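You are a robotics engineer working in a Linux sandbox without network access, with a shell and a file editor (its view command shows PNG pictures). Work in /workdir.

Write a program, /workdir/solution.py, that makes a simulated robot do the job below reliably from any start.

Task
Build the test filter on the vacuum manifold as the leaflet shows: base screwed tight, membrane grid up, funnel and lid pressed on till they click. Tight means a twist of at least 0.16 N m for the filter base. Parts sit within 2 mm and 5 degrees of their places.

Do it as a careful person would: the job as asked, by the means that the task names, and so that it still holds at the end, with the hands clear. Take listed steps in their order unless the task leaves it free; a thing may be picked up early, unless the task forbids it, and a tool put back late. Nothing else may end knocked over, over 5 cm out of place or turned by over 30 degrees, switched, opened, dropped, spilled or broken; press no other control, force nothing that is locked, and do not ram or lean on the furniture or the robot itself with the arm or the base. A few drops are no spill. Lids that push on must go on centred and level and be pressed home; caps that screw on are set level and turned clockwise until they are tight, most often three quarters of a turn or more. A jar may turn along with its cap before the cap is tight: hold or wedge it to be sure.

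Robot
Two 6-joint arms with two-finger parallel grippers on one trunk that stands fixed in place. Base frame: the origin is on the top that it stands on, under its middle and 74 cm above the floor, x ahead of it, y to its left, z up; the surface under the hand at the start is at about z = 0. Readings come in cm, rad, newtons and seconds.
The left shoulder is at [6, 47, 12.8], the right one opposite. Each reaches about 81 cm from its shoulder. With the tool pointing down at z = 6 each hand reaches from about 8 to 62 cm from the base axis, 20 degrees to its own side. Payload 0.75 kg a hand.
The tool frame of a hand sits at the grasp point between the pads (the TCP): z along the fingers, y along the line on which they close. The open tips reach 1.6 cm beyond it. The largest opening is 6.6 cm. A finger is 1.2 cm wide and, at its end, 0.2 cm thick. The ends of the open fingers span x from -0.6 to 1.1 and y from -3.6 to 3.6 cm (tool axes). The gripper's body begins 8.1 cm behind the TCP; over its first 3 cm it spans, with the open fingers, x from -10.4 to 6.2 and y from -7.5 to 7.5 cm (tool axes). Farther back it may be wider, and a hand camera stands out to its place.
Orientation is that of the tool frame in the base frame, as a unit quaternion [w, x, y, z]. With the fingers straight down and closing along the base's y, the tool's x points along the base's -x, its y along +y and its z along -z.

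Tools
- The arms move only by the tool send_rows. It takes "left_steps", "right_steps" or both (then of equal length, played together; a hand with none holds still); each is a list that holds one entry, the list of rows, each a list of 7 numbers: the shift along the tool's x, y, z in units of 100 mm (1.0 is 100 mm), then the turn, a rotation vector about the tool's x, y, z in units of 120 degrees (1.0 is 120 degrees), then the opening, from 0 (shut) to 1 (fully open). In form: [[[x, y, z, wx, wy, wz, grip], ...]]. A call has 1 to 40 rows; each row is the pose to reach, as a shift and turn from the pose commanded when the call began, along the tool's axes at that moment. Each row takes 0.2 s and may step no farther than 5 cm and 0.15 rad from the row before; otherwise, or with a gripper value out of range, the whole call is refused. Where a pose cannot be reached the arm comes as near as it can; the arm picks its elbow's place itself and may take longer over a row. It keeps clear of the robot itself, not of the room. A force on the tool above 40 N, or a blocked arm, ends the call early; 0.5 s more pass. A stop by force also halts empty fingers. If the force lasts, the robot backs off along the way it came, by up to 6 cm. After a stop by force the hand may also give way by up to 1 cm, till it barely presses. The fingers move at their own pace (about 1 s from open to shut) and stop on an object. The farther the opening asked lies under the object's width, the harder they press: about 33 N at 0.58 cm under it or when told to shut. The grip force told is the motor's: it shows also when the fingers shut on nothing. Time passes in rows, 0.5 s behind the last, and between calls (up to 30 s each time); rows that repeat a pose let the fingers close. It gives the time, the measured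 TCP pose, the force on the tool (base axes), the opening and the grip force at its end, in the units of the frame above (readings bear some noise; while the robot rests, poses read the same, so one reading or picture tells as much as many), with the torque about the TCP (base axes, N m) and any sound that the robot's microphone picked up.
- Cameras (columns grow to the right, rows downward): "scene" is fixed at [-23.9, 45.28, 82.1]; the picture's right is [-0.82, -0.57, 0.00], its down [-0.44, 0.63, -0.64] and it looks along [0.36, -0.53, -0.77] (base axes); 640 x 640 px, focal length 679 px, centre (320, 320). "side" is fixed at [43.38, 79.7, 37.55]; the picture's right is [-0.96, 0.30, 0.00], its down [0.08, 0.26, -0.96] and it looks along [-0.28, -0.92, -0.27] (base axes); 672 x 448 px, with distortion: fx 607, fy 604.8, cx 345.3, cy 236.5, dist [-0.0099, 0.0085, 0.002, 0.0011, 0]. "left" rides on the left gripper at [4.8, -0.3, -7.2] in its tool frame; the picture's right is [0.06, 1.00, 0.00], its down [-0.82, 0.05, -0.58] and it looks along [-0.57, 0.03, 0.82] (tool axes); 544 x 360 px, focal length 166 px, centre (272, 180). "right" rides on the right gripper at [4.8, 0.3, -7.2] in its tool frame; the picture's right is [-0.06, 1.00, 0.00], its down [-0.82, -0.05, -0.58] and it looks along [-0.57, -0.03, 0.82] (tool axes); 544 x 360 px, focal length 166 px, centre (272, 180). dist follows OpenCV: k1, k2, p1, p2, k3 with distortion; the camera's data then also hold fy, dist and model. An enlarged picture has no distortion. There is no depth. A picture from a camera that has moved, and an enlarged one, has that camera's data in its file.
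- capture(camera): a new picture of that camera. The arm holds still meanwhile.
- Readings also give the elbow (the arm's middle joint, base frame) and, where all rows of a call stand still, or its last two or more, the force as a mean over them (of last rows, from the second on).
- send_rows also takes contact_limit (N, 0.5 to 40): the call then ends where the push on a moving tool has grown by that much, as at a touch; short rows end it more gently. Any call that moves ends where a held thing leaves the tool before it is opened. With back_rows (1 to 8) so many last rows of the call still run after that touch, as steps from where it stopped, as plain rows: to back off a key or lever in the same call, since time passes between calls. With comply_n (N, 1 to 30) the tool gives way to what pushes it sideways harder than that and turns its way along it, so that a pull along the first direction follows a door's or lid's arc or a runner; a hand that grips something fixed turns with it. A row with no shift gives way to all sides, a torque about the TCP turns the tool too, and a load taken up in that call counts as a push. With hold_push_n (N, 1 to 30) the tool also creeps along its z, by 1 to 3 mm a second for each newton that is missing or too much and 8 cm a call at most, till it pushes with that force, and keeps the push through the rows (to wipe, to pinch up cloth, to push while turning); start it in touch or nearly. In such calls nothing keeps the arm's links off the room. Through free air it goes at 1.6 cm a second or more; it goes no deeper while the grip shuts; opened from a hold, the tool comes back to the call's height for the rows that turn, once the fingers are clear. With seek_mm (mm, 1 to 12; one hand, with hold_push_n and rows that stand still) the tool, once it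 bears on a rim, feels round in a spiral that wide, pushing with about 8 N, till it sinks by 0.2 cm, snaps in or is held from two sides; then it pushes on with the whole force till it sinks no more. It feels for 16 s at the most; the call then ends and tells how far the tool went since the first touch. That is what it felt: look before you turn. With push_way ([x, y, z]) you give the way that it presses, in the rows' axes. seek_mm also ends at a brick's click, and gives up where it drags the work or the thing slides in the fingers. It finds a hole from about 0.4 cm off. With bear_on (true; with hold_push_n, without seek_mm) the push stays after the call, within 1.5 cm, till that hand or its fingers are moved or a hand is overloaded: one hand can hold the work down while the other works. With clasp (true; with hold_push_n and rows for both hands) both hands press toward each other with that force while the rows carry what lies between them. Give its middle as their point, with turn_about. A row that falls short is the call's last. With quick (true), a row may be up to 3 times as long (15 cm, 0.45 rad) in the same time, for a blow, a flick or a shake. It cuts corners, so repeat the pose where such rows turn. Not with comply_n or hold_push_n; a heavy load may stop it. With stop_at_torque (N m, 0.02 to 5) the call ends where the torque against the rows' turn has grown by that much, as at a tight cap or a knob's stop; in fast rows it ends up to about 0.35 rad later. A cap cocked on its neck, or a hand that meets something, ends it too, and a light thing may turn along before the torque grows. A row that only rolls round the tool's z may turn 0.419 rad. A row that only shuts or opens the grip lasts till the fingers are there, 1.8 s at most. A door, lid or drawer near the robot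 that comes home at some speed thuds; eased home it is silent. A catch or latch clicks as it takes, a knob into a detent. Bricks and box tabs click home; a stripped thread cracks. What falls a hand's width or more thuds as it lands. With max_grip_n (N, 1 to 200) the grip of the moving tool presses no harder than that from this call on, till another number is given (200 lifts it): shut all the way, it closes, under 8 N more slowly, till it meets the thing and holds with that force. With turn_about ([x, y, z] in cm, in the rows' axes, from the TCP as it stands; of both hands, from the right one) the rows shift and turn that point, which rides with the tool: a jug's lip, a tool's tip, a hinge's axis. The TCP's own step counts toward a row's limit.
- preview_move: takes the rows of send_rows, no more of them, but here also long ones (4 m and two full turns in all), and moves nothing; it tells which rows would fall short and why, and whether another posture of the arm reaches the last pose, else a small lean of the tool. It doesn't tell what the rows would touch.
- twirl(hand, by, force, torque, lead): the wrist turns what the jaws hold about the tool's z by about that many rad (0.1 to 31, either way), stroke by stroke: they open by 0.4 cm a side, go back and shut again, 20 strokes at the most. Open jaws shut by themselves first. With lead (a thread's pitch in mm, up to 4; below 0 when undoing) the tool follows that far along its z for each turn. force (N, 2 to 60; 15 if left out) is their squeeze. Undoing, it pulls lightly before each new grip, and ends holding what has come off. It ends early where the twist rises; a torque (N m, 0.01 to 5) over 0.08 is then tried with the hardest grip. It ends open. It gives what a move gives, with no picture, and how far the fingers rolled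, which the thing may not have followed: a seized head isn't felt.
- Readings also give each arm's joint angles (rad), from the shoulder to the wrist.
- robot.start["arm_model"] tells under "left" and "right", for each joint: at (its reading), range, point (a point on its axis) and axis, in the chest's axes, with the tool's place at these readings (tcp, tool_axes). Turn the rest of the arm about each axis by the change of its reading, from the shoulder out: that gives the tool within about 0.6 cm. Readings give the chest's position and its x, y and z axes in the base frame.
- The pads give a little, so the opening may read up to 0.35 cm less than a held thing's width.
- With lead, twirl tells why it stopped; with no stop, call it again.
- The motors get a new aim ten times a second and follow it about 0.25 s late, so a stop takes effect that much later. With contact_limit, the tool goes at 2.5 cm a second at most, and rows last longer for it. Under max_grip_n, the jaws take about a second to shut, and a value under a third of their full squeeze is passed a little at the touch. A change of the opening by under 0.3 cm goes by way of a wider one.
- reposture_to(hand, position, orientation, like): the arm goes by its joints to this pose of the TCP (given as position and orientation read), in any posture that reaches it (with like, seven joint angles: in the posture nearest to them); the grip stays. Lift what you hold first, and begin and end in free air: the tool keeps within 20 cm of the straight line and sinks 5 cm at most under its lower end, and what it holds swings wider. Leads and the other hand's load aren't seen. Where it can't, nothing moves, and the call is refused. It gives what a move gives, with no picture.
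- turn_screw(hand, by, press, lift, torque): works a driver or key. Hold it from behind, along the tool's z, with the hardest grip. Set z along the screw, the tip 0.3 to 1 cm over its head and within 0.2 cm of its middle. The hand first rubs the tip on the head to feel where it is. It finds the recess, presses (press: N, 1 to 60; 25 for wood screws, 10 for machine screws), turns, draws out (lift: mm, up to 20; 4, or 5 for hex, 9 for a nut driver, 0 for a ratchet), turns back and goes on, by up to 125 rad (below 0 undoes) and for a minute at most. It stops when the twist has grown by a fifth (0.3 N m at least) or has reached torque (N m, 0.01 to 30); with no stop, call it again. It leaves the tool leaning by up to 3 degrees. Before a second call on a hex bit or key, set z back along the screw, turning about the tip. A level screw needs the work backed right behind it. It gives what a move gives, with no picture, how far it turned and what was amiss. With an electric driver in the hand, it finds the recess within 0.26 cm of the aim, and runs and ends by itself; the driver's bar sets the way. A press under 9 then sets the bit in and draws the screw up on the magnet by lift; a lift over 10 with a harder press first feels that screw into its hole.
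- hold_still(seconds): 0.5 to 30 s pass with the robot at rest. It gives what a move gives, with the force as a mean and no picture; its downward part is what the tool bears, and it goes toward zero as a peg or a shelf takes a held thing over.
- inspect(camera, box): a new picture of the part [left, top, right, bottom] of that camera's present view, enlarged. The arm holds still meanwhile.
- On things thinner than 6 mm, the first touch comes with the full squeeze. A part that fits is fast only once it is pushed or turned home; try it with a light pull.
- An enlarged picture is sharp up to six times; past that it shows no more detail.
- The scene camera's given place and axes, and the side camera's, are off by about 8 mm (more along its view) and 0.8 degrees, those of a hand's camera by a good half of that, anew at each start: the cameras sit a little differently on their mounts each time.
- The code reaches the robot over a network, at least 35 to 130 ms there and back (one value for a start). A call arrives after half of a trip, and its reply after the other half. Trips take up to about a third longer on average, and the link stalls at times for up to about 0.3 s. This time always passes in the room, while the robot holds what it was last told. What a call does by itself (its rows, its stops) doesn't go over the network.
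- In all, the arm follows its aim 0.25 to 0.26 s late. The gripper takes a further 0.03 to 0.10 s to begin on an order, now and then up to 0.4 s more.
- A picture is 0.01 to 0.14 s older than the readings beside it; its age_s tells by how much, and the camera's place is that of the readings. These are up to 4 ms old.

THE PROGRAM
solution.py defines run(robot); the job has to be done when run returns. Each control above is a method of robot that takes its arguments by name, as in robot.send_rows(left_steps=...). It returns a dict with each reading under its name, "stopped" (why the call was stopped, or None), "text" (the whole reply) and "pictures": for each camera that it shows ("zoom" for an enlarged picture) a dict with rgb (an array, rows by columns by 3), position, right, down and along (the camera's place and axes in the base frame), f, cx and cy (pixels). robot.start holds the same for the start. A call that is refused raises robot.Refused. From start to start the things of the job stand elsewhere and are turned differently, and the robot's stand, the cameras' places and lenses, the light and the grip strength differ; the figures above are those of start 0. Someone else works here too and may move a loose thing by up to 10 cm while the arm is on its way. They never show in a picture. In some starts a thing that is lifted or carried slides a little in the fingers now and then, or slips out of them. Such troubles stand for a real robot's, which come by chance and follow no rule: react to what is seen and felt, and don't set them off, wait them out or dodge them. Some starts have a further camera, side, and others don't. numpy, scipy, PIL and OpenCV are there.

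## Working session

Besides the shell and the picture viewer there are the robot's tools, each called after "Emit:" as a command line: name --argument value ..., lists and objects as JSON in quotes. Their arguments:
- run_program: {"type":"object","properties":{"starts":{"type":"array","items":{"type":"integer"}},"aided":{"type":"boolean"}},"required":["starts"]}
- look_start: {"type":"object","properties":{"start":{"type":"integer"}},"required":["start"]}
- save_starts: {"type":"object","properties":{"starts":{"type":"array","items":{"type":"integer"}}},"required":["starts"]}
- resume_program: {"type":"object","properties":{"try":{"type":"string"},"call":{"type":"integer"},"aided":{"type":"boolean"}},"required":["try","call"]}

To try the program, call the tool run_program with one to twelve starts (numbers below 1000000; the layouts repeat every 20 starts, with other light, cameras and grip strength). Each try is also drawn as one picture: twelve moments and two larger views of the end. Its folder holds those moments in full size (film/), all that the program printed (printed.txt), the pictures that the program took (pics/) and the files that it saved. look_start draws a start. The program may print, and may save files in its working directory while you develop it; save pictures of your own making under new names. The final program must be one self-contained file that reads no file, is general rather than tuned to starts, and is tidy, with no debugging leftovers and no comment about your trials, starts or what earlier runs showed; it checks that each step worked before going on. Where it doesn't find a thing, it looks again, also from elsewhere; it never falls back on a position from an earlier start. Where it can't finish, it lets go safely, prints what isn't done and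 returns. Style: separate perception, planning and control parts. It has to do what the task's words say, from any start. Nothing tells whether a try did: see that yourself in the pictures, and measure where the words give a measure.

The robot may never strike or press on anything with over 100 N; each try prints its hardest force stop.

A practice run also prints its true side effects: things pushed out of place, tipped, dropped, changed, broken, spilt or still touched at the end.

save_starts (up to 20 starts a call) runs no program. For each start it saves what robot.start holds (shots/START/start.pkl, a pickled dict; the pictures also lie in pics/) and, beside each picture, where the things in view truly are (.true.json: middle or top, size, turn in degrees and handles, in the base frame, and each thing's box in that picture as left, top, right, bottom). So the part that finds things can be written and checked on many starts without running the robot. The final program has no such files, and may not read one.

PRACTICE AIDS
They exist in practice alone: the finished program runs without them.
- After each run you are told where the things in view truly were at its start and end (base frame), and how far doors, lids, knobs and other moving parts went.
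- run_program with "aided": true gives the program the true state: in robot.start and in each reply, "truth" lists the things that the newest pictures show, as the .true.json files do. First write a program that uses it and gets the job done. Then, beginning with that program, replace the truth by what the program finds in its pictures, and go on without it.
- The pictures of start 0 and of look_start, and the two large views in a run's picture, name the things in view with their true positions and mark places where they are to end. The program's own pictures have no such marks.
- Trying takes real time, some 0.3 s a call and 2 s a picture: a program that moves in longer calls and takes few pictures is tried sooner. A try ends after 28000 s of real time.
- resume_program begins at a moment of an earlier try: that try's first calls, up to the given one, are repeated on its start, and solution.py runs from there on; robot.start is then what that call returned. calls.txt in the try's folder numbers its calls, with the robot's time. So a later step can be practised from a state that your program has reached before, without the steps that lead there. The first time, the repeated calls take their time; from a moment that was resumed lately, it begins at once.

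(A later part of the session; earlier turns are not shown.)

```bash
cd /workdir; cat src/d_fit.py src/e_plan.py
```

```text
# ======================================================================================
# Perception: fitting known shapes to a picture
# ======================================================================================


@dataclass
class Contour:
    """Points of an edge, in an order that has the inside on the left as the camera sees it."""
    points: np.ndarray
    tangents: np.ndarray
    channel: str
    inside: int
    outline: bool = True


@dataclass
class Fit:
    pose: np.ndarray
    support: float     # the share of the edge points in sight that the picture bears out
    count: int         # how many these are


def line(start, end, channel, count):
    start, end = np.array(start, float), np.array(end, float)
    direction = (end - start) / np.linalg.norm(end - start)
    return Contour(np.linspace(start, end, count), np.tile(direction, (count, 1)), channel, 1)


def rim_contours(rims, eye):
    """The stretches of these rims that the eye sees, and the flanks if the first rim is above the last."""
    heading, contours = np.arctan2(eye[1], eye[0]), []

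    def grazing(rim):
        return np.arccos(min(rim.radius / max(np.hypot(eye[0], eye[1]), 1e-3), 1.0))

    def points_of(rim, angles):
        return np.column_stack([rim.radius * np.cos(heading + angles), rim.radius * np.sin(heading + angles),
                                np.full(len(angles), rim.height)])

    for rim in rims:
        around = np.linspace(-np.pi, np.pi, int(24 + 24 * rim.radius), endpoint=False)
        near = abs(around) < grazing(rim)
        seen = {"near": near, "far": ~near, "under": np.full(len(near), eye[2] < -0.5 * np.hypot(*eye[:2]))}[rim.side]
        points = points_of(rim, around)
        for other in rims:
            if rim.outline and other.outline and other is not rim:
                crossing = eye + (points - eye) * (other.height - eye[2]) / (rim.height - eye[2])
                seen &= np.hypot(crossing[:, 0], crossing[:, 1]) > other.radius - 0.01
        if seen.any():
            tangents = np.cross(UP, points) / rim.radius
            contours.append(Contour(points[seen], tangents[seen], rim.channel, rim.inside, rim.outline))
    if rims[0].height - rims[-1].height > 0.5 and grazing(rims[0]) > 0.3:
        for side in (1, -1):
            ends = [points_of(rim, np.array([side * grazing(rim)]))[0] for rim in rims[1::-1]]
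            contours.append(line(*ends[::side], rims[0].channel, 2 + int(3 * (rims[0].height - rims[1].height))))
    return contours


def passes_by(eye, points, drum):
    """Whether the lines of sight to these points miss a cylinder."""
    radius, low, high, _ = drum
    rays = points - eye
    ends = np.sort((np.array([[low], [high]]) - eye[2]) / (rays[:, 2] + 1e-9), axis=0)
    nearest = np.clip(-(rays[:, :2] @ eye[:2]) / (rays[:, :2] ** 2).sum(1), *ends)
    return np.linalg.norm(eye[:2] + nearest[:, None] * rays[:, :2], axis=1) > radius + 0.02


def solid_contours(part, eye):
    """The outline of a part from any side, and those of its marks that face the eye."""
    contours = []
    for drum in part.drums:
        radius, low, high, channel = drum
        rims = [Rim(radius, z, "far" if way * (eye[2] - z) > 0 else "near", channel, 1 if eye[2] > z else -1)
                for z, way in ((high, 1), (low, -1))]
        for contour in rim_contours(rims, eye):
            free = np.all([passes_by(eye, contour.points, other) for other in part.drums if other is not drum], axis=0)
            if free.any():
                contours.append(replace(contour, points=contour.points[free], tangents=contour.tangents[free], outline=True))
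    marks = part.marks + tuple(rim for rim in part.rims if not rim.outline and eye[2] > np.hypot(*eye[:2]))
    return contours + [replace(contour, outline=mark in part.marks) for mark in marks
                       for contour in rim_contours([mark], eye)]


def plate_contours():
    (length, width, top), contours = PLATE, []
    for side in (1, -1):
        mirror = np.array([side, side, 1])
        for start, end, count in (((length - 0.4, width), (0.4 - length, width), 50),
                                  ((length, 0.4 - width), (length, -TAB[1] - 0.5), 14),
                                  ((length, TAB[1] + 0.5), (length, width - 0.4), 14)):
            contours.append(line(mirror * (*start, top), mirror * (*end, top), "grey", count))
    return contours


def stack_contours(built, eye):
    """The outline of the highest fixed part on the manifold, in the manifold's frame."""
    part = FUNNEL if FUNNEL in built else BASE
    return rim_contours([replace(rim, height=rim.height + part.seat) for rim in part.rims if rim.outline], eye)


def project_contour(view, contour, pose):
    """A contour's points, their pixels, and its directions along and inward in the picture."""
    points = apply(pose, contour.points)
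    pixels = view.project(points)
    along = view.project(points + 0.01 * contour.tangents @ pose[:3, :3].T) - pixels
    along /= np.maximum(np.linalg.norm(along, axis=1, keepdims=True), 1e-9)
    return points, pixels, along, along[:, ::-1] * (1, -1)


def find_edges(view, contour, pose, reach, hidden):
    """Looks across a contour for its edge. Gives points, normals, edge pixels, strengths, in sight."""
    points, pixels, along, normals = project_contour(view, contour, pose)
    steps = np.arange(-np.ceil(reach) - 4, np.ceil(reach) + 5)
    across = pixels[:, None] + steps[:, None] * normals[:, None]
    lanes = across + np.array([-2, 0, 2])[:, None, None, None] * along[:, None]
    profiles = [view.sample(channel, lanes).mean(0) for channel in view.channels[contour.channel]]
    slope = np.max(4.5 * contour.inside * gaussian_filter1d(profiles, 1.2, axis=2, order=1), axis=0)
    free = view.shows(across, 4) & (view.sample(hidden, across) < 0.5)
    crest = (slope >= np.roll(slope, 1, 1)) & (slope > np.roll(slope, -1, 1)) & (abs(steps) <= reach + 0.5)
    merit = np.minimum(slope, 0.9 + 0.1 * slope) * crest * free * np.exp(-0.5 * (steps / reach) ** 2)
    best, each = np.clip(merit.argmax(1), 1, len(steps) - 2), np.arange(len(points))
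    before, at, after = (slope[each, best + k] for k in (-1, 0, 1))
    found = steps[best] + np.clip(0.5 * (before - after) / np.minimum(before - 2 * at + after, -1e-6), -1, 1)
    strength = ramp(at, 0.15, 0.5) * (merit.max(1) > 0)
    return points, normals, pixels + found[:, None] * normals, strength, free[:, len(steps) // 2]


def slide_shape(view, contours, pose, search, slack, hidden):
    """Shifts a pose sideways, by up to search (px), to where its outline fits best."""
    steps = np.arange(-search, search + 1, slack / 2)
    shifts = np.stack(np.meshgrid(steps, steps), axis=-1).reshape(-1, 1, 2)
    score, middles = 0.0, []
    for contour in contours:
        points, pixels, _, normals = (x[::2] for x in project_contour(view, contour, pose))
        within, without = pixels + shifts + slack * normals, pixels + shifts - slack * normals
        step = np.max([contour.inside * (view.sample(channel, within) - view.sample(channel, without))
                       for channel in view.channels[contour.channel]], axis=0)
        blind = np.maximum(view.sample(hidden, within, 1.0), view.sample(hidden, without, 1.0))
        score = score + np.where(blind > 0.5, 0.3, np.clip(step, -0.3, 0.8)).sum(1)
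        middles.append(points)
    middle = np.vstack(middles).mean(0)
    moved = view.lift(view.project(middle) + shifts[np.argmax(score), 0], middle[2])
    return make_pose(moved - middle) @ pose


def fit_shape(view, shape, guess, shift, tilt, search, hidden=None):
    """Fits a shape's pose to the picture.

    shape(eye) gives the contours seen from an eye in the shape's frame. The pose may leave the
    guess by about shift and tilt. The outline is also sought as far as search to each side of
    the guess, and lower and higher.
    """
    hidden = np.zeros(view.rgb.shape[:2], np.float32) if hidden is None else hidden
    outline = [c for c in shape(apply(inverse(guess), view.camera[:3, 3])) if c.outline]
    depth = apply(inverse(view.camera) @ guess, np.vstack([c.points for c in outline]))[:, 2].mean()
    per_cm = view.focal / max(depth, 3.0)
    best = refine_shape(view, shape, guess, shift, tilt, per_cm, hidden)
    for rise in (0, -0.5, 0.5, -1.0, 1.0, -1.6, 1.6):
        if best.support < 0.9:
            start = make_pose(UP * rise) @ guess
            start = slide_shape(view, outline, start, search * per_cm, max(0.2 * per_cm, 2.0), hidden)
            fit = refine_shape(view, shape, start, shift, tilt, per_cm, hidden)
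            best = fit if fit.support > best.support + 0.03 else best
    return best


def refine_shape(view, shape, guess, shift, tilt, per_cm, hidden):
    """Draws the contours to the nearest edges, from a good guess."""
    pose = guess
    prior = np.diag(1 / np.r_[shift * np.ones(3), tilt * np.ones(3)] ** 2)
    for pixels in np.geomspace(max(0.3 * per_cm, 4.0), 2.5, 6):
        contours = [c for c in shape(apply(inverse(pose), view.camera[:3, 3])) if c.outline or pixels < 7]
        found = [find_edges(view, c, pose, pixels, hidden) for c in contours]
        points, normals, edges, strength, in_sight = (np.concatenate(x) for x in zip(*found))
        local = apply(inverse(pose), points)
        for scale in pixels * np.array([1.0, 0.6, 0.35, 0.25]):
            points = apply(pose, local)
            here = view.project(points)
            errors = ((edges - here) * normals).sum(1)
            slopes = np.column_stack([((view.project(points + 1e-3 * axis) - here) * normals).sum(1) * 1e3
                                      for axis in np.eye(3)])
            jacobian = np.hstack([slopes, np.cross(points - pose[:3, 3], slopes)])
            trust = strength / (1 + (errors / scale) ** 2) ** 2 / (3 * scale) ** 2
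            step = np.linalg.solve(jacobian.T @ (jacobian * trust[:, None]) + prior,
                                   jacobian.T @ (trust * errors) - prior @ offset(guess, pose))
            pose = make_pose(pose[:3, 3] + step[:3], turn(step[3:]) @ pose[:3, :3])
    good = in_sight & (strength > 0.2) & (abs(errors) < 1.5)
    return Fit(pose, good.sum() / max(in_sight.sum(), 1), int(good.sum()))


def fit_any_way_up(view, part, spot, hidden):
    """Fits a part that stands or lies at about that spot, whichever way bears out the most edges."""
    per_cm, fits = view.focal / apply(inverse(view.camera), spot)[2], []
    for tilt in (0,) + part.lies:
        for yaw in np.radians(np.arange(0, 360 if tilt % 180 else 1, 15)):
            guess = upright(spot, yaw) @ lying(part, np.radians(tilt))
            outline = [c for c in solid_contours(part, apply(inverse(guess), view.camera[:3, 3])) if c.outline]
            for search in (3.5, 0.5):
                guess = slide_shape(view, outline, guess, search * per_cm, max(0.1 * (search + 1) * per_cm, 2.0), hidden)
            fits.append(refine_shape(view, lambda eye: solid_contours(part, eye), guess, 0.7, 0.1, per_cm, hidden))
    return max(fits, key=lambda fit: fit.support * fit.count)


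def finger_contours(opening):
    """The outline of the fingertips, in the tool frame."""
    contours = []
    for side in (1, -1):
        corners = (FINGERTIP + (0, opening / 2, 0)) * (1, side, 1)
        for first, count in ((0, 16), (2, 12), (3, 20)):
            start, end = corners[first:first + 2][::side]
            contours.append(line(0.92 * start + 0.08 * end, 0.08 * start + 0.92 * end, "dark", count))
    return contours


def finger_bodies(opening):
    return [(FINGER + (0, opening / 2, 0)) * (1, side, 1) for side in (1, -1)]


def round_body(circles):
    around = np.linspace(0, 2 * np.pi, 24, endpoint=False)
    return np.array([(r * np.cos(a), r * np.sin(a), z) for r, z in circles for a in around])


def part_body(part, margin=0.0):
    circles = [(part.radius, z) for z in part.band] + [(rim.radius, rim.height) for rim in part.rims]
    return round_body([(r + margin, z) for r, z in circles + [(0.6 * part.radius, 0.0)]])


def lying(part, tilt):
    """The pose of a part that rests on the bench with its middle over the origin, tipped toward x."""
    pose = make_pose(rotation=turn((0, tilt, 0))) @ make_pose(-UP * part.height / 2)
    return make_pose(-UP * apply(pose, part_body(part))[:, 2].min()) @ pose


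def manifold_bodies(built):
    """The pipe with its hose barb, and the nipple or the parts built on it."""
    pipe = [(x, 1.7 * np.cos(a), 4 + 1.7 * np.sin(a)) for x in (-7, 7) for a in np.arange(8) * np.pi / 4]
    top = stack_top(built)
    stack = round_body([(1.5, 5), (1.5, 7.8)] + ([(3.0, 10), (3.0, top)] if built else [(1.0, top)]))
    return [np.array(pipe + [(-10, 0, 4), (10, 0, 4)]), stack]


def cover(view, bodies, margin=5):
    """The pixels that these convex bodies hide."""
    mask = np.zeros(view.rgb.shape[:2], np.uint8)
    for body in bodies:
        cv2.fillConvexPoly(mask, cv2.convexHull(np.clip(view.project(body), -2e4, 2e4).astype(np.int32)), 1)
    return cv2.dilate(mask, np.ones((2 * margin + 1,) * 2, np.uint8)).astype(np.float32)



# ======================================================================================
# Planning: clear grasps and routes
# ======================================================================================

FEET = {"left": np.array([6.0, 47.0, 0.0]), "right": np.array([6.0, -47.0, 0.0])}    # of the arms
SHOULDER = 12.8                         # its height
REACH = 59.0                            # from the shoulder to the wrist, with a little to spare
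WRIST = 20.0                            # how far it is behind the TCP
MAX_LEAN = 1.0                          # of the tool near the bench
SLANTS = np.radians([0, 10, -10, 20, -20, -32, -50, 90, -90, -140])     # of holds; the steep ones are for fallen parts


@dataclass
class Block:
    """An obstacle on the bench: an upright box with rounded corners, or with no sides a cylinder."""
    pose: np.ndarray
    radius: float
    top: float
    half: tuple = (0.0, 0.0)

    def distance(self, points):
        flat = apply(inverse(self.pose), points)[..., :2]
        side = np.linalg.norm(np.maximum(abs(flat) - self.half, 0), axis=-1) - self.radius
        above = points[..., 2] - self.top
        return np.hypot(np.maximum(side, 0), np.maximum(above, 0)) + np.minimum(np.maximum(side, above), 0)


def robot_blocks():
    pole = [Block(upright((x, 0, 0)), radius, top)
            for x, radius, top in ((0, 4.6, 4.5), (0, 3.3, 9), (-2, 2, 16), (-5, 2, 26), (-8, 2, 60))]
    return pole + [Block(upright(foot), 9.0, 2.0) for foot in FEET.values()]


def manifold_blocks(pose, built):
    return [Block(pose, 0, PLATE[2], PLATE[:2]), Block(pose, 1.7, 5.8, (8.5, 0)),
            Block(pose, 3.0 if built else 1.5, stack_top(built))]


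def part_block(part, pose):
    body = apply(pose, part_body(part))
    middle = body.mean(0) * (1, 1, 0)
    return Block(upright(middle), np.hypot(*(body - middle)[:, :2].T).max(), body[:, 2].max())


def easel_blocks(pose):
    """The leaning leaflet as a flight of steps, and the wall behind it."""
    depth, width, top = EASEL
    steps = [Block(pose @ upright((depth * rise, 0, 0)), 0, top * (rise + 1 / 16), (depth * (1 - rise), width))
             for rise in np.arange(8) / 8]
    return steps + [Block(pose @ upright((depth + 15, 0, 0)), 0, 100, (10, 60))]


def gripper_points(opening):
    """Points on the outside of the gripper, in the tool frame."""
    fingers = [(0.2 + x * (0.6 + 0.2 * back), side * (opening / 2 + 0.2 + 0.3 * back), TIP - back)
               for back in (0, 2, 4, 6, 8) for x in (-1, 1) for side in (-1, 1)]
    rail = [(x, y, z) for x in (-3, 0, 3) for y in np.linspace(-7.5, 7.5, 7) for z in (-8.1, -12)]
    mounts = ((4, -6.5), (6.2, -6.5), (6.2, -11), (-6, -9), (-10.4, -10), (-14, -12), (-14, -17))
    return np.array(fingers + rail + [(x, y, z) for x, z in mounts for y in (-2.5, 0, 2.5)])


def distances(blocks, points):
    return np.min([block.distance(points) for block in blocks], axis=0)


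def clearances(blocks, poses, points):
    """For each pose of the tool, how near these points of it come to any block."""
    return distances(blocks, np.array([apply(pose, points) for pose in poses])).min(-1)


def raised(pose, height):
    return make_pose(UP * height) @ pose


def over(goal, pose, gap):
    """The tool's pose at a gap above a goal, for a tool that comes straight down from this pose.

    The arm misreads its tilt, so what stands upright seems to lean: the tool keeps to the place
    where the goal's axis passes its present height.
    """
    height = pose[2, 3] - goal[2, 3]
    return make_pose(UP * gap + height * (goal[:3, 2] / goal[2, 2] - UP) * (lean(goal) < 0.12)) @ goal


def blend(start, end, share):
    step = share * offset(start, end)
    return make_pose(start[:3, 3] + step[:3], turn(step[3:]) @ start[:3, :3])


def fill_in(poses, stride, swing=0.12):
    """The poses along straight legs through these, at most a stride and a swing apart."""
    path = []
    for start, end in zip(poses, poses[1:]):
        leg = offset(start, end)
        count = int(max(np.linalg.norm(leg[:3]) / stride, np.linalg.norm(leg[3:]) / swing)) + 1
        path += [blend(start, end, (k + 1) / count) for k in range(count)]
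    return path


def bearing(hand, position):
    """The heading from the arm's foot to a place."""
    return np.arctan2(*(position - FEET[hand])[1::-1])


def headroom(hand, pose):
    """How much higher the arm can hold the tool than in this pose."""
    wrist = apply(pose, -UP * WRIST) - FEET[hand]
    return np.sqrt(max(REACH ** 2 - wrist[0] ** 2 - wrist[1] ** 2, 0)) + SHOULDER - wrist[2]


def spare_reach(hand, part, places):
    """How much farther from the arm a part could lie, and the fingers still get over it."""
    farthest = np.sqrt(REACH ** 2 - (part.height + 3 + WRIST - SHOULDER) ** 2)
    return farthest - np.linalg.norm((places - FEET[hand])[..., :2], axis=-1)


def wrist_roll(hand, pose):
    return (yaw_of(pose) - bearing(hand, pose[:3, 3]) + np.pi) % (2 * np.pi) - np.pi


def halfway(hand, start, goal, place):
    """The tool over a place, with its wrist rolled half of the way: the short way round may be barred."""
    return pointing_down(place, bearing(hand, place) + (wrist_roll(hand, start) + wrist_roll(hand, goal)) / 2)


def plain_hold(part, slant=0.0):
    """A hold is the tool's pose in the frame of the part. This one leans about the line of closing."""
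    beyond = min(part.height - part.grip[1], 2 * TIP) / 2       # from the middle of the contact to the fingertips
    contact = pointing_down(UP * (part.grip[1] + beyond + 0.4 * abs(np.sin(slant))), 0)
    return contact @ make_pose(rotation=turn((0, slant, 0))) @ make_pose(UP * (beyond * (1 - abs(slant) / np.pi) - TIP))


def squared(hold):
    """The same hold on a round part, closing along the part's y axis."""
    return upright((0, 0, 0), -yaw_of(hold)) @ hold


def tool_pose(pose, yaw, hold):
    """The tool's pose, as near to a heading as can be, that has this hold on a round part at that pose."""
    ahead = np.cross(turn(UP * yaw)[:, 1], pose[:3, 2])
    ahead /= np.linalg.norm(ahead)
    return make_pose(pose[:3, 3], np.column_stack([ahead, np.cross(pose[:3, 2], ahead), pose[:3, 2]])) @ squared(hold)


def reach_down(part, pose, tool):
    """How far the fingertips are below the top of a part."""
    return apply(pose, part_body(part))[:, 2].max() - apply(tool, UP * TIP)[2]


def setting_down(part, hold):
    """Turns a hold into one on the spot where the part is put: upright if the tool can lean so far, else on its side."""
    if lean(hold) < MAX_LEAN:
        return hold
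    return min((lying(part, way * np.radians(88)) @ squared(hold) for way in (1, -1)), key=lean)


def stance_room(pose, blocks):
    """How much room the open gripper has on its way down to a pose."""
    return clearances(blocks, [raised(pose, height) for height in (0, 4, 8)], gripper_points(OPENING)).min()


def stance_choices(hand, pose, holds, blocks, tried):
    """(heading, hold) for the tool on a part at that pose, the best first: clear of all else, upright, untried."""
    ahead, body, choices = bearing(hand, pose[:3, 3]), gripper_points(OPENING)[20:], []
    for roll in np.radians(np.arange(-165, 166, 15)):
        if abs(turn(UP * (ahead + roll))[:, 1] @ pose[:3, 2]) > 0.14:
            continue
        for hold in holds:
            tool = tool_pose(pose, ahead + roll, hold)
            room = stance_room(tool, blocks)
            if room > 0.3 and lean(tool) < MAX_LEAN and apply(tool, body)[:, 2].min() > 1.2:
                alike = sum(np.linalg.norm(offset(tool, other) * (0.1, 0.1, 0.1, 1, 1, 1)) < 0.4 for other in tried)
                cost = 3 / min(room, 5.0) + 12 * max(lean(hold), lean(tool)) + 0.5 * abs(roll) + 2 * alike
                choices.append((cost, ahead + roll, hold))
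    return [choice[1:] for choice in sorted(choices, key=lambda choice: choice[0])]


def route_choices(hand, start, goal, blocks, points, lowest):
    """Clear routes, the best first: up, across by way of a corner, and down."""
    def at_height(pose, height):
        return raised(pose, max(min(height - pose[2, 3], headroom(hand, pose)), 0))

    middle = (start[:3, 3] + goal[:3, 3]) / 2
    corners = [middle] + [np.array([x, y, 0]) for x in (13, 20, 27) for y in (start[1, 3], middle[1], goal[1, 3])]
    needed, routes = min(1.5, clearances(blocks, [start, goal], points).min() - 0.3), []
    for height in np.unique(np.maximum([middle[2], 12, 16, 20, 24, 28], max(min(start[2, 3], goal[2, 3]), lowest))):
        for corner in corners:
            between = at_height(halfway(hand, start, goal, corner * (1, 1, 0)), height)
            route = [start, at_height(start, height), between, at_height(goal, height), goal]
            room = clearances(blocks, fill_in(route, 2.0, 0.25), points)
            if room.min() > needed and between[2, 3] >= min(start[2, 3], goal[2, 3]) - 0.1:
                length = np.linalg.norm(np.diff([pose[:3, 3] for pose in route], axis=0), axis=1).sum()
                routes.append((length + 2 * np.maximum(4 - room, 0).sum(), route[1:]))
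    return [route for _, route in sorted(routes, key=lambda entry: entry[0])]


def free_spots(part, hands, blocks):
    """Places on the bench with room around them that all these hands reach, the best first."""
    spots = grid((8, -30), (32, 30), 1.0).reshape(-1, 3)
    spare = np.min([spare_reach(hand, part, spots) for hand in hands], axis=0)
    low, high = (distances(blocks, spots + UP * height) for height in (0, part.grip[1] + 9))
    merit = np.min([low - part.radius, high - 5, spare], axis=0)
    order = np.argsort(0.02 * np.linalg.norm(spots - (18, 0, 0), axis=1) - np.minimum(merit, 5))
    return [spots[i] for i in order if low[i] > part.radius + 1.5 and spare[i] > 0.5]


class Bench:
    """What is known of the things on the bench."""

    def __init__(self):
        self.site = None                    # where the manifold stands
        self.manifold = None                # its pose, as the building arm reads it
        self.built = []                     # the parts that are in place on it
        self.easel = []
        self.loose = list(PARTS)            # the parts that lie on the bench
        self.poses = {}                     # how they were last seen
        self.misses = []                    # spots where a close look has not found the part that is sought
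        self.stops = []                     # spots where it has been put down before
        self.tried = []                     # poses of the tool in which it has not been got hold of

    def fixtures(self):
        return robot_blocks() + ([] if self.site is None else manifold_blocks(self.site, self.built))

    def blocks(self, without=None):
        parts = [part_block(part, pose) for part, pose in self.poses.items() if part is not without]
        return self.fixtures() + self.easel + parts

    def seat(self, part):
        return self.manifold @ make_pose(UP * part.seat)

    def open_spots(self, eye, sight):
        """A grid over the bench, and where on it a loose part may lie within sight of an eye."""
        spots = grid((-8, -50), (50, 50), 0.35)
        blocks = robot_blocks() + [Block(upright(spot), 2.0, 1.0) for spot in self.misses]
        return spots, ((distances(blocks, spots) > 0) & (distances(self.easel, spots + UP * 3) > -1.5)
                       & (np.linalg.norm((spots - eye)[..., :2], axis=-1) < sight * eye[2]))

    def strike_out(self, part):
        self.misses.append(self.poses.pop(part)[:3, 3] * (1, 1, 0))
```

```bash
cd /workdir; cat src/f_arm.py
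```

```text
# ======================================================================================
# Control: the cameras and the arms
# ======================================================================================


class Trouble(Exception):
    """A step has not worked."""


class Link:
    """Passes calls on to the robot, and counts the snap fits that are heard to be fast."""

    def __init__(self, robot):
        self.robot, self.start = robot, robot.start
        self.clicks = self.pops = 0

    @property
    def snaps(self):
        return self.clicks - self.pops

    def call(self, name, **arguments):
        try:
            reply = getattr(self.robot, name)(**arguments)
        except self.robot.Refused as refusal:
            raise Trouble(f"the robot has refused a call ({refusal})") from refusal
        heard = " ".join(re.findall("heard:.*", reply["text"]))
        self.clicks += heard.count("snap") + heard.count("click")
        self.pops += heard.count("pop")
        return reply


class Eye:
    """A camera, and the pose of what carries it."""
    sight = 2.0             # how far aside its measures can be trusted, in heights of the camera

    def __init__(self, link, name, pose=np.eye(4)):
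        picture = link.start["pictures"][name]
        self.link, self.name, self.pose = link, name, pose
        self.mount = inverse(pose) @ camera_pose(picture)       # where the robot says it sits on its carrier
        self.camera = self.mount                                # where it has been measured to sit
        self.bench = bench_colour(picture["rgb"])
        self.wide = View(picture, self.bench, np.eye(4))

    def look(self, points=None):
        """A view in the base frame, enlarged about the points if any are given."""
        if points is None:
            picture = self.link.call("capture", camera=self.name)["pictures"][self.name]
        else:
            box = zoom_box(self.wide.project(apply(inverse(self.pose @ self.camera), points)), self.wide.size)
            picture = self.link.call("inspect", camera=self.name, box=box)["pictures"]["zoom"]
        self.pose = camera_pose(picture) @ inverse(self.mount)
        return View(picture, self.bench, self.pose @ self.camera)

    def fingers(self):
        return []

    def measure_part(self, part, guess, shift, tilt, search):
        view = self.look(apply(guess, part_body(part, 0.5 + 0.7 * search)))
        seen_through = part is FUNNEL and reach_down(part, guess, self.pose) > 0
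        hidden = cover(view, [] if seen_through else self.fingers())
        fallen = part.drums and tilt_of(guess) > 0.5
        fit = fit_shape(view, lambda eye: solid_contours(part, eye) if fallen else rim_contours(part.rims, eye),
                        guess, shift, tilt, search, hidden)
        if part is DISC:        # its empty recess in the base has the same outline
            fit.support *= 1 - view.share("orange", apply(fit.pose, round_body([(1.2, DISC.height)]))).mean()
        return fit

    def identify(self, part, spot, any_way_up=False):
        """The part's pose, if a close look shows it at that spot."""
        fit = self.measure_part(part, upright(spot), (1.5, 1.5, 0.3), 0.05, 1.0)
        if any_way_up and part.lies and fit.support < 0.8:
            view = self.look(spot + part_body(part, 3.5))
            other = fit_any_way_up(view, part, spot, cover(view, self.fingers()))
            fit = other if tilt_of(other.pose) > 0.5 and other.support > 0.6 else fit
        if fit.support < 0.5 or fit.count < 30:
            return None
        if part is DISC and self.identify(RING, spot) is not None:      # the membrane has the same outline
            return None
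        return fit.pose


class Arm(Eye):
    """An arm with the camera on its gripper. All poses are as this arm reads them."""
    sight = 1.2

    def __init__(self, link, hand):
        self.hand, self.opening = hand, 1.0
        self.note(link.start)
        super().__init__(link, hand, self.pose)
        self.home = pointing_down(FEET[hand] * (0, 0.9, 0) + (21, 0, 30), 0)

    def note(self, reply):
        w, *xyz = reply[f"{self.hand}_orientation"]
        self.pose = make_pose(reply[f"{self.hand}_position"], Rotation.from_quat([*xyz, w]).as_matrix())
        self.width, self.elbow = reply[f"{self.hand}_width"], np.array(reply[f"{self.hand}_elbow"])
        self.force = np.array(reply[f"{self.hand}_ft_force"])
        return reply

    # ---- moving -----------------------------------------------------------------------

    def steps(self, path, origin):
        rows, last = [], np.zeros(3)
        for leg in (inverse(origin) @ pose for pose in path):
            vector = turn_vector(leg[:3, :3])
            if np.linalg.norm(vector - last) > np.pi:       # more than half a turn from the origin
                vector *= 1 - 2 * np.pi / np.linalg.norm(vector)
            rows.append([*leg[:3, 3] / 10, *vector / (2 * np.pi / 3), self.opening])
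            last = vector
        return {f"{self.hand}_steps": [np.array(rows).tolist()]}

    def send(self, path, origin, **options):
        return self.note(self.link.call("send_rows", **self.steps(path, origin), **options))

    def preview(self, route):
        """What the robot has against a route; nothing if it is in reach."""
        path = fill_in([self.pose] + route, 8.0, 0.5)
        text = self.link.call("preview_move", **self.steps(path, self.pose))["text"]
        return text if "fall short" in text else ""

    def follow(self, route, stride=3.0, **options):
        """Moves along straight legs through these poses."""
        path = [self.pose] + fill_in([self.pose] + route, stride)
        for first in range(0, len(path) - 1, 40):
            reply = self.send(path[first + 1:first + 41], path[first], **options)
            if reply["stopped"]:
                raise Trouble(reply["stopped"])

    def settle(self, goal, across, along, stride=0.5, slack=3.5):
        """Creeps to a pose, against the joints' friction, till the readings agree with it.

        It rises or sinks in short strides, and sinks only while it is in line with the goal. It
        gives up where it bears on something, or trails the way down by more than the slack.
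        """
        start, asked = self.pose[2, 3], 0.0
        for _ in range(14 + int(abs(goal[2, 3] - start) / stride)):
            error = offset(self.pose, goal)
            if aside(self.pose, goal) < across and abs(error[2]) < along and np.linalg.norm(error[3:]) < 0.02:
                return
            step = error * (0.8, 0.8, 0.8, 0.4, 0.4, 0.7)
            in_line = aside(self.pose, goal) < across + 0.12
            step[2] = np.clip(step[2], -stride * in_line, stride * (1.0 if in_line else 0.5))
            asked += step[2]
            if self.pose[2, 3] - start - asked > slack or (asked < 0 and self.force[2] > 18):
                return
            self.follow([make_pose(self.pose[:3, 3] + step[:3], turn(step[3:]) @ self.pose[:3, :3])], 1.0)

    def guide(self, aim, gaps, across):
        """Comes down to each of these heights over a goal that aim() measures anew; gives the goal."""
        goal = aim()
        for gap in gaps:
            for _ in range(3):
                self.settle(over(goal, self.pose, gap), across + 0.03 * gap, 0.12 + 0.1 * gap)
                if self.pose[2, 3] - goal[2, 3] > gap + 1.0:
                    raise Trouble("something is in the way")
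                goal = aim()
                if aside(self.pose, over(goal, self.pose, gap)) < 2 * across + 0.03 * gap:
                    break
        return goal

    def grip(self, width):
        self.opening = float(np.clip(width / OPENING, 0, 1))
        self.send([self.pose] * 3, self.pose)

    def push(self, force, **options):
        """Bears straight down with that force."""
        self.send([self.pose] * 7, self.pose, hold_push_n=force, push_way=(-self.pose[2, :3]).tolist(), **options)

    def swing(self, angle):
        """Swings the tool down about a point of the upper arm.

        That loads shoulder and elbow as a force from straight below does, and leaves the wrist
        slack, so that what the fingers press on is not shoved sideways.
        """
        pivot = make_pose(0.6 * (FEET[self.hand] + UP * SHOULDER) + 0.4 * self.elbow)
        axis = turn(UP * bearing(self.hand, self.pose[:3, 3]))[:, 1]
        angles = np.linspace(0, angle, int(abs(angle) / 0.02) + 2)[1:]
        self.send([pivot @ make_pose(rotation=turn(axis * a)) @ inverse(pivot) @ self.pose for a in angles], self.pose)

    def roll(self, angle, pace, **options):
        """Turns clockwise about the tool's own axis, by that pace a row; tells whether it has been stopped."""
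        angles = np.linspace(0, angle, int(abs(angle) / pace) + 2)[1:]
        path = [self.pose @ make_pose(rotation=turn((0, 0, angle))) for angle in angles]
        return bool(self.send(path, self.pose, **options)["stopped"])

    # ---- looking ----------------------------------------------------------------------

    def fingers(self):
        return [apply(self.pose, body) for body in finger_bodies(self.width)]

    def calibrate(self):
        """Measures where the camera sits from how it sees the open fingertips."""
        self.bench = bench_colour(self.look().rgb)
        view = self.look(apply(self.pose, [(x, y, z) for x in (-1, 2) for y in (-5, 5) for z in (-1, 2.5)]))
        fit = fit_shape(view, lambda eye: finger_contours(self.width), self.pose, 0.8, 0.008, 1.5)
        if fit.support > 0.8:
            self.camera = inverse(fit.pose) @ view.camera
        return fit.support > 0.8

    def measure_manifold(self, guess, built, search, load=None):
        """Fits the manifold's plate; then tilts that pose till the parts built on it fit as well."""
        view = self.look(apply(guess, rectangle(*PLATE[:2] + 1 + 0.6 * search, PLATE[2], 2)))
        carried = [apply(load.pose, part_body(load.part))] if load else []
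        hidden = cover(view, self.fingers() + carried + [apply(guess, body) for body in manifold_bodies(built)])
        fit = fit_shape(view, lambda eye: plate_contours(), guess, (2, 2, 0.5), 0.1, search, hidden)
        if built:
            hidden = cover(view, self.fingers() + ([] if load and load.part is FUNNEL else carried))
            stack = refine_shape(view, lambda eye: stack_contours(built, eye), fit.pose, 0.01, 0.02,
                                 view.focal / 14, hidden)
            fit.pose = stack.pose if stack.count > 12 else fit.pose
        return fit
```

```bash
cd /workdir; sed -n 1,260p src/g_job.py
```

```text
# ======================================================================================
# Control: the job
# ======================================================================================

LOOKOUTS = (((22, 32), 45), ((24, 20), -140), ((20, 12), 100), ((26, 26), -40))    # place and roll (degrees)
TIGHT = 0.22                # N m
SWING = 1.35                # of the wrist to either side, when it turns the base
PUSHES = (4, 7, 10, 13, 16, 20, 25)
PUSHED_IN = (BASE, FUNNEL)  # the other parts sink into their seats by themselves
ATTEMPTS = 9


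@dataclass
class Load:
    arm: Arm
    part: Part
    hold: np.ndarray
    resting: bool = True        # it would stay where it is if the fingers opened

    @property
    def pose(self):
        return self.arm.pose @ inverse(self.hold)


class Job:
    def __init__(self, robot):
        self.link = Link(robot)
        self.arms = {hand: Arm(self.link, hand) for hand in FEET}
        self.scene = Eye(self.link, "scene")
        self.builder = None                 # the arm nearer to the manifold
        self.bench = Bench()
        self.load = None

    # ---- finding things ---------------------------------------------------------------

    def nearer_arm(self, pose):
        return self.arms["left" if pose[1, 3] > 0 else "right"]

    def prepare(self):
        """Measures the hand cameras, and finds the manifold, the easel and the parts."""
        for arm in self.arms.values():
            arm.follow([make_pose((-4, 0, 4)) @ arm.pose])
            for share in (0.7, 0.55, 0.85, 1.0):
                arm.follow([pointing_down(arm.home[:3, 3] * (1, share, 1), 0)])
                if arm.calibrate():
                    break
            else:
                raise Trouble(f"the {arm.hand} camera does not show the fingertips")
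            arm.follow([arm.home])
        bench, view = self.bench, self.scene.look()
        rough, easel = search_manifold(view), search_easel(view)
        bench.easel, site = easel_blocks(easel), rough
        for _ in range(3):
            self.builder = arm = self.nearer_arm(site)
            self.clear_away(arm)
            self.travel(arm, pointing_down(site[:3, 3] + (1, 0, 21), 0))
            fit = arm.measure_manifold(search_manifold(arm.look()), bench.built, 2.0)
            site = levelled(fit.pose, arm.pose[2, 3])
            if fit.support > 0.7 and self.nearer_arm(site) is arm:
                break
        else:
            raise Trouble("the manifold was not found")
        shift = make_pose((site[:3, 3] - rough[:3, 3]) * (aside(site, rough) < 7))
        self.scene.camera = shift @ self.scene.mount
        bench.site, bench.manifold, bench.easel = site, fit.pose, easel_blocks(shift @ easel)
        self.survey(arm)
        for part in PARTS:
            if part not in bench.poses:
                self.locate(part)

    def survey(self, eye, sought=None):
        """Notes the loose parts that a camera shows; tells whether the one sought is among them."""
        bench, view, seen = self.bench, eye.look(), []
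        spots, free = bench.open_spots(view.camera[:3, 3], eye.sight)
        for part in bench.loose:
            floor, count = (0.05, 6) if part is sought else (0.2, 1)
            for spot in search_part(view, part, spots, free, floor)[:count]:
                pose = eye.identify(part, spot, part is sought)
                if pose is not None:
                    bench.poses[part] = pose
                    seen.append(part)
                    break
        return sought in seen

    def locate(self, part):
        """Looks for a loose part from above; if its place is still not known, with each hand."""
        bench = self.bench
        self.survey(self.scene, part)
        if part not in bench.poses:
            self.clear_away()
            self.survey(self.scene, part)
        for (x, y), roll in LOOKOUTS:
            for hand, side in (("left", 1), ("right", -1)):
                if part not in bench.poses:
                    arm, place = self.arms[hand], np.array([x, side * y, 22.0])
                    self.clear_away(arm)
                    self.travel(arm, pointing_down(place, bearing(hand, place) - side * np.radians(roll)))
                    self.survey(arm, part)
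        return part in bench.poses

    def measure_seat(self, part, search=0.6):
        fit = self.builder.measure_manifold(self.bench.manifold, self.bench.built, search, self.load)
        if fit.support < 0.6:
            raise Trouble("the manifold is not seen clearly")
        self.bench.manifold = fit.pose
        return self.bench.seat(part)

    def measure_hold(self):
        """Measures how the carried part lies in the fingers now."""
        load = self.load
        fit = load.arm.measure_part(load.part, load.pose, 0.3, 0.03, 0.6)
        if fit.support < 0.4 or load.arm.width < load.part.grip[0] - 0.8:
            raise Trouble("it is not in the fingers as it was")
        load.hold = inverse(fit.pose) @ load.arm.pose
        return load.hold

    def find_on_stack(self, part):
        """The part's pose, if it lies on or about its seat."""
        arm = self.builder
        lookout = tool_pose(self.bench.seat(part), 0, raised(plain_hold(part), part.height - part.grip[1] + 2))
        if aside(arm.pose, lookout) > 1.5:
            self.clear_away(arm)
            self.travel(arm, lookout)
        elif abs(yaw_of(arm.pose)) > 0.1:
            arm.follow([halfway(arm.hand, arm.pose, lookout, lookout[:3, 3]), lookout])
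        seat = self.measure_seat(part, 1.2)
        for search in (1.2, 3.0):
            fit = arm.measure_part(part, seat, 0.7, 0.1, search)
            if fit.support > 0.5:
                return fit.pose
        return None

    # ---- moving about -----------------------------------------------------------------

    def find_route(self, arm, goal, onward=(), tries=8):
        points, lowest = gripper_points(arm.width), FUNNEL.height + TIP + 2
        if self.load and self.load.arm is arm:
            points = np.vstack([points, apply(inverse(self.load.hold), part_body(self.load.part)[::3])])
            if all(part in self.bench.poses for part in self.bench.loose):
                lowest = points[:, 2].max() + 3
        for route in route_choices(arm.hand, arm.pose, goal, self.bench.blocks(), points, lowest)[:tries]:
            objection = arm.preview(route + list(onward))
            if not objection:
                return route
            if onward and "no clear posture" in objection:
                break
        return None

    def travel(self, arm, goal):
        route = self.find_route(arm, goal, tries=20)
        if route is None:
            raise Trouble(f"the {arm.hand} arm has no clear route")
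        arm.follow(route, 2.0 if self.load else 3.5)

    def clear_away(self, keep=None):
        for arm in self.arms.values():
            if arm is not keep and aside(arm.pose, arm.home) > 4:
                self.travel(arm, arm.home)

    def go_over(self, arm, part, pose, holds):
        """Brings the tool over a pose of a part, where it can come down with one of the holds; gives the stance."""
        self.clear_away(arm)
        for stance in stance_choices(arm.hand, pose, holds, self.bench.blocks(part), self.bench.tried):
            down = tool_pose(pose, *stance)
            height = 3 if self.load else reach_down(part, pose, down) + 6
            above = raised(down, min(height, headroom(arm.hand, down) + 1))
            route = self.find_route(arm, above, [down, raised(down, -1.5)])
            if route:
                arm.follow(route, 2.0 if self.load else 3.5)
                return stance
        return None

    # ---- picking up and putting down --------------------------------------------------

    def grasp(self, arm, part, pose, yaw, hold):
        """Comes down round a part that is in view, and grips it."""
        def aim():
            nonlocal pose
            fit = arm.measure_part(part, pose, 0.5, 0.03, 0.6)
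            if fit.support < 0.45:
                raise Trouble("it is not seen clearly")
            pose = fit.pose
            return tool_pose(pose, yaw, hold)

        goal = tool_pose(pose, yaw, hold)
        clear = reach_down(part, pose, goal)
        if arm.pose[2, 3] - goal[2, 3] > clear + 3:
            arm.follow([over(goal, arm.pose, clear + 2)], 0.7)
        arm.guide(aim, (clear + 0.7, clear - 1.3, 0.0) if clear > 2 else (clear + 0.7, 0.0), 0.08)
        arm.grip(0)
        if abs(arm.width - part.grip[0] + 0.15) > 0.4:
            raise Trouble("the fingers have missed it")
        self.load = Load(arm, part, inverse(pose) @ arm.pose)

    def approach(self, part):
        """Brings an arm over a loose part, the building arm if it can; gives the arm and its stance."""
        bench, holds = self.bench, [plain_hold(part, slant) for slant in SLANTS]
        for arm in sorted(self.arms.values(), key=lambda arm: arm is not self.builder):
            for _ in range(4):
                before = bench.poses[part]
                if spare_reach(arm.hand, part, before[:3, 3]) < 0:
                    break
                arm.grip(part.grip[0] + 2.4)
                stance = self.go_over(arm, part, before, holds)
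                if stance is None:
                    break
                if not self.survey(arm, part):
                    bench.strike_out(part)
                    raise Trouble("it is not where it was seen")
                down = tool_pose(bench.poses[part], *stance)
                if (aside(before, bench.poses[part]) < 2.5 and stance_room(down, bench.blocks(part)) > 0.3
                        and not arm.preview([down, raised(down, -1.5)])):
                    return arm, stance
        bench.strike_out(part)
        raise Trouble("neither arm gets at it")

    def pick_up(self, part):
        bench = self.bench
        if not self.locate(part):
            bench.misses = []
            bench.loose.remove(part)
            raise Trouble("it was not found on the bench")
        arm, stance = self.approach(part)
        bench.tried.append(tool_pose(bench.poses[part], *stance))
        self.grasp(arm, part, bench.poses[part], *stance)
        bench.loose.remove(part)
        del bench.poses[part]
        bench.misses, bench.tried = [], []
        self.lift(2)
        self.measure_hold()

    def lift(self, height):
        self.load.resting = False
        self.load.arm.settle(raised(self.load.arm.pose, height), 0.3, 0.5, 0.8)

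    def release(self):
        """Opens the fingers and draws them straight up, clear of the part."""
        load, arm, self.load = self.load, self.load.arm, None
        clear = reach_down(load.part, load.pose, arm.pose) + 1.5
        arm.grip(load.part.grip[0] + 2.4)
        arm.settle(raised(arm.pose, clear), 0.2, 0.6)

    def put_down(self):
        """Stands the carried part on a free spot that the building arm reaches."""
        arm, part, bench = self.load.arm, self.load.part, self.bench
        spots = free_spots(part, {arm.hand, self.builder.hand}, bench.blocks())
        spots.sort(key=lambda spot: sum(np.linalg.norm(spot - stop) < 2.5 for stop in bench.stops))
        for spot in spots[:40:4]:
            stance = self.go_over(arm, part, upright(spot), [setting_down(part, self.load.hold)])
            if stance:
                break
        else:
            raise Trouble("there is no room to put it down")
        down = tool_pose(upright(spot), *stance)
        bench.stops.append(spot)
        arm.settle(raised(down, 1.2), 0.3, 0.3, 0.8)
        arm.settle(raised(down, -1.5), 0.3, 0.1, 0.3, 1.1)
        if arm.pose[2, 3] - down[2, 3] > 1.5:
            self.lift(2)
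            raise Trouble("something is in the way")
```

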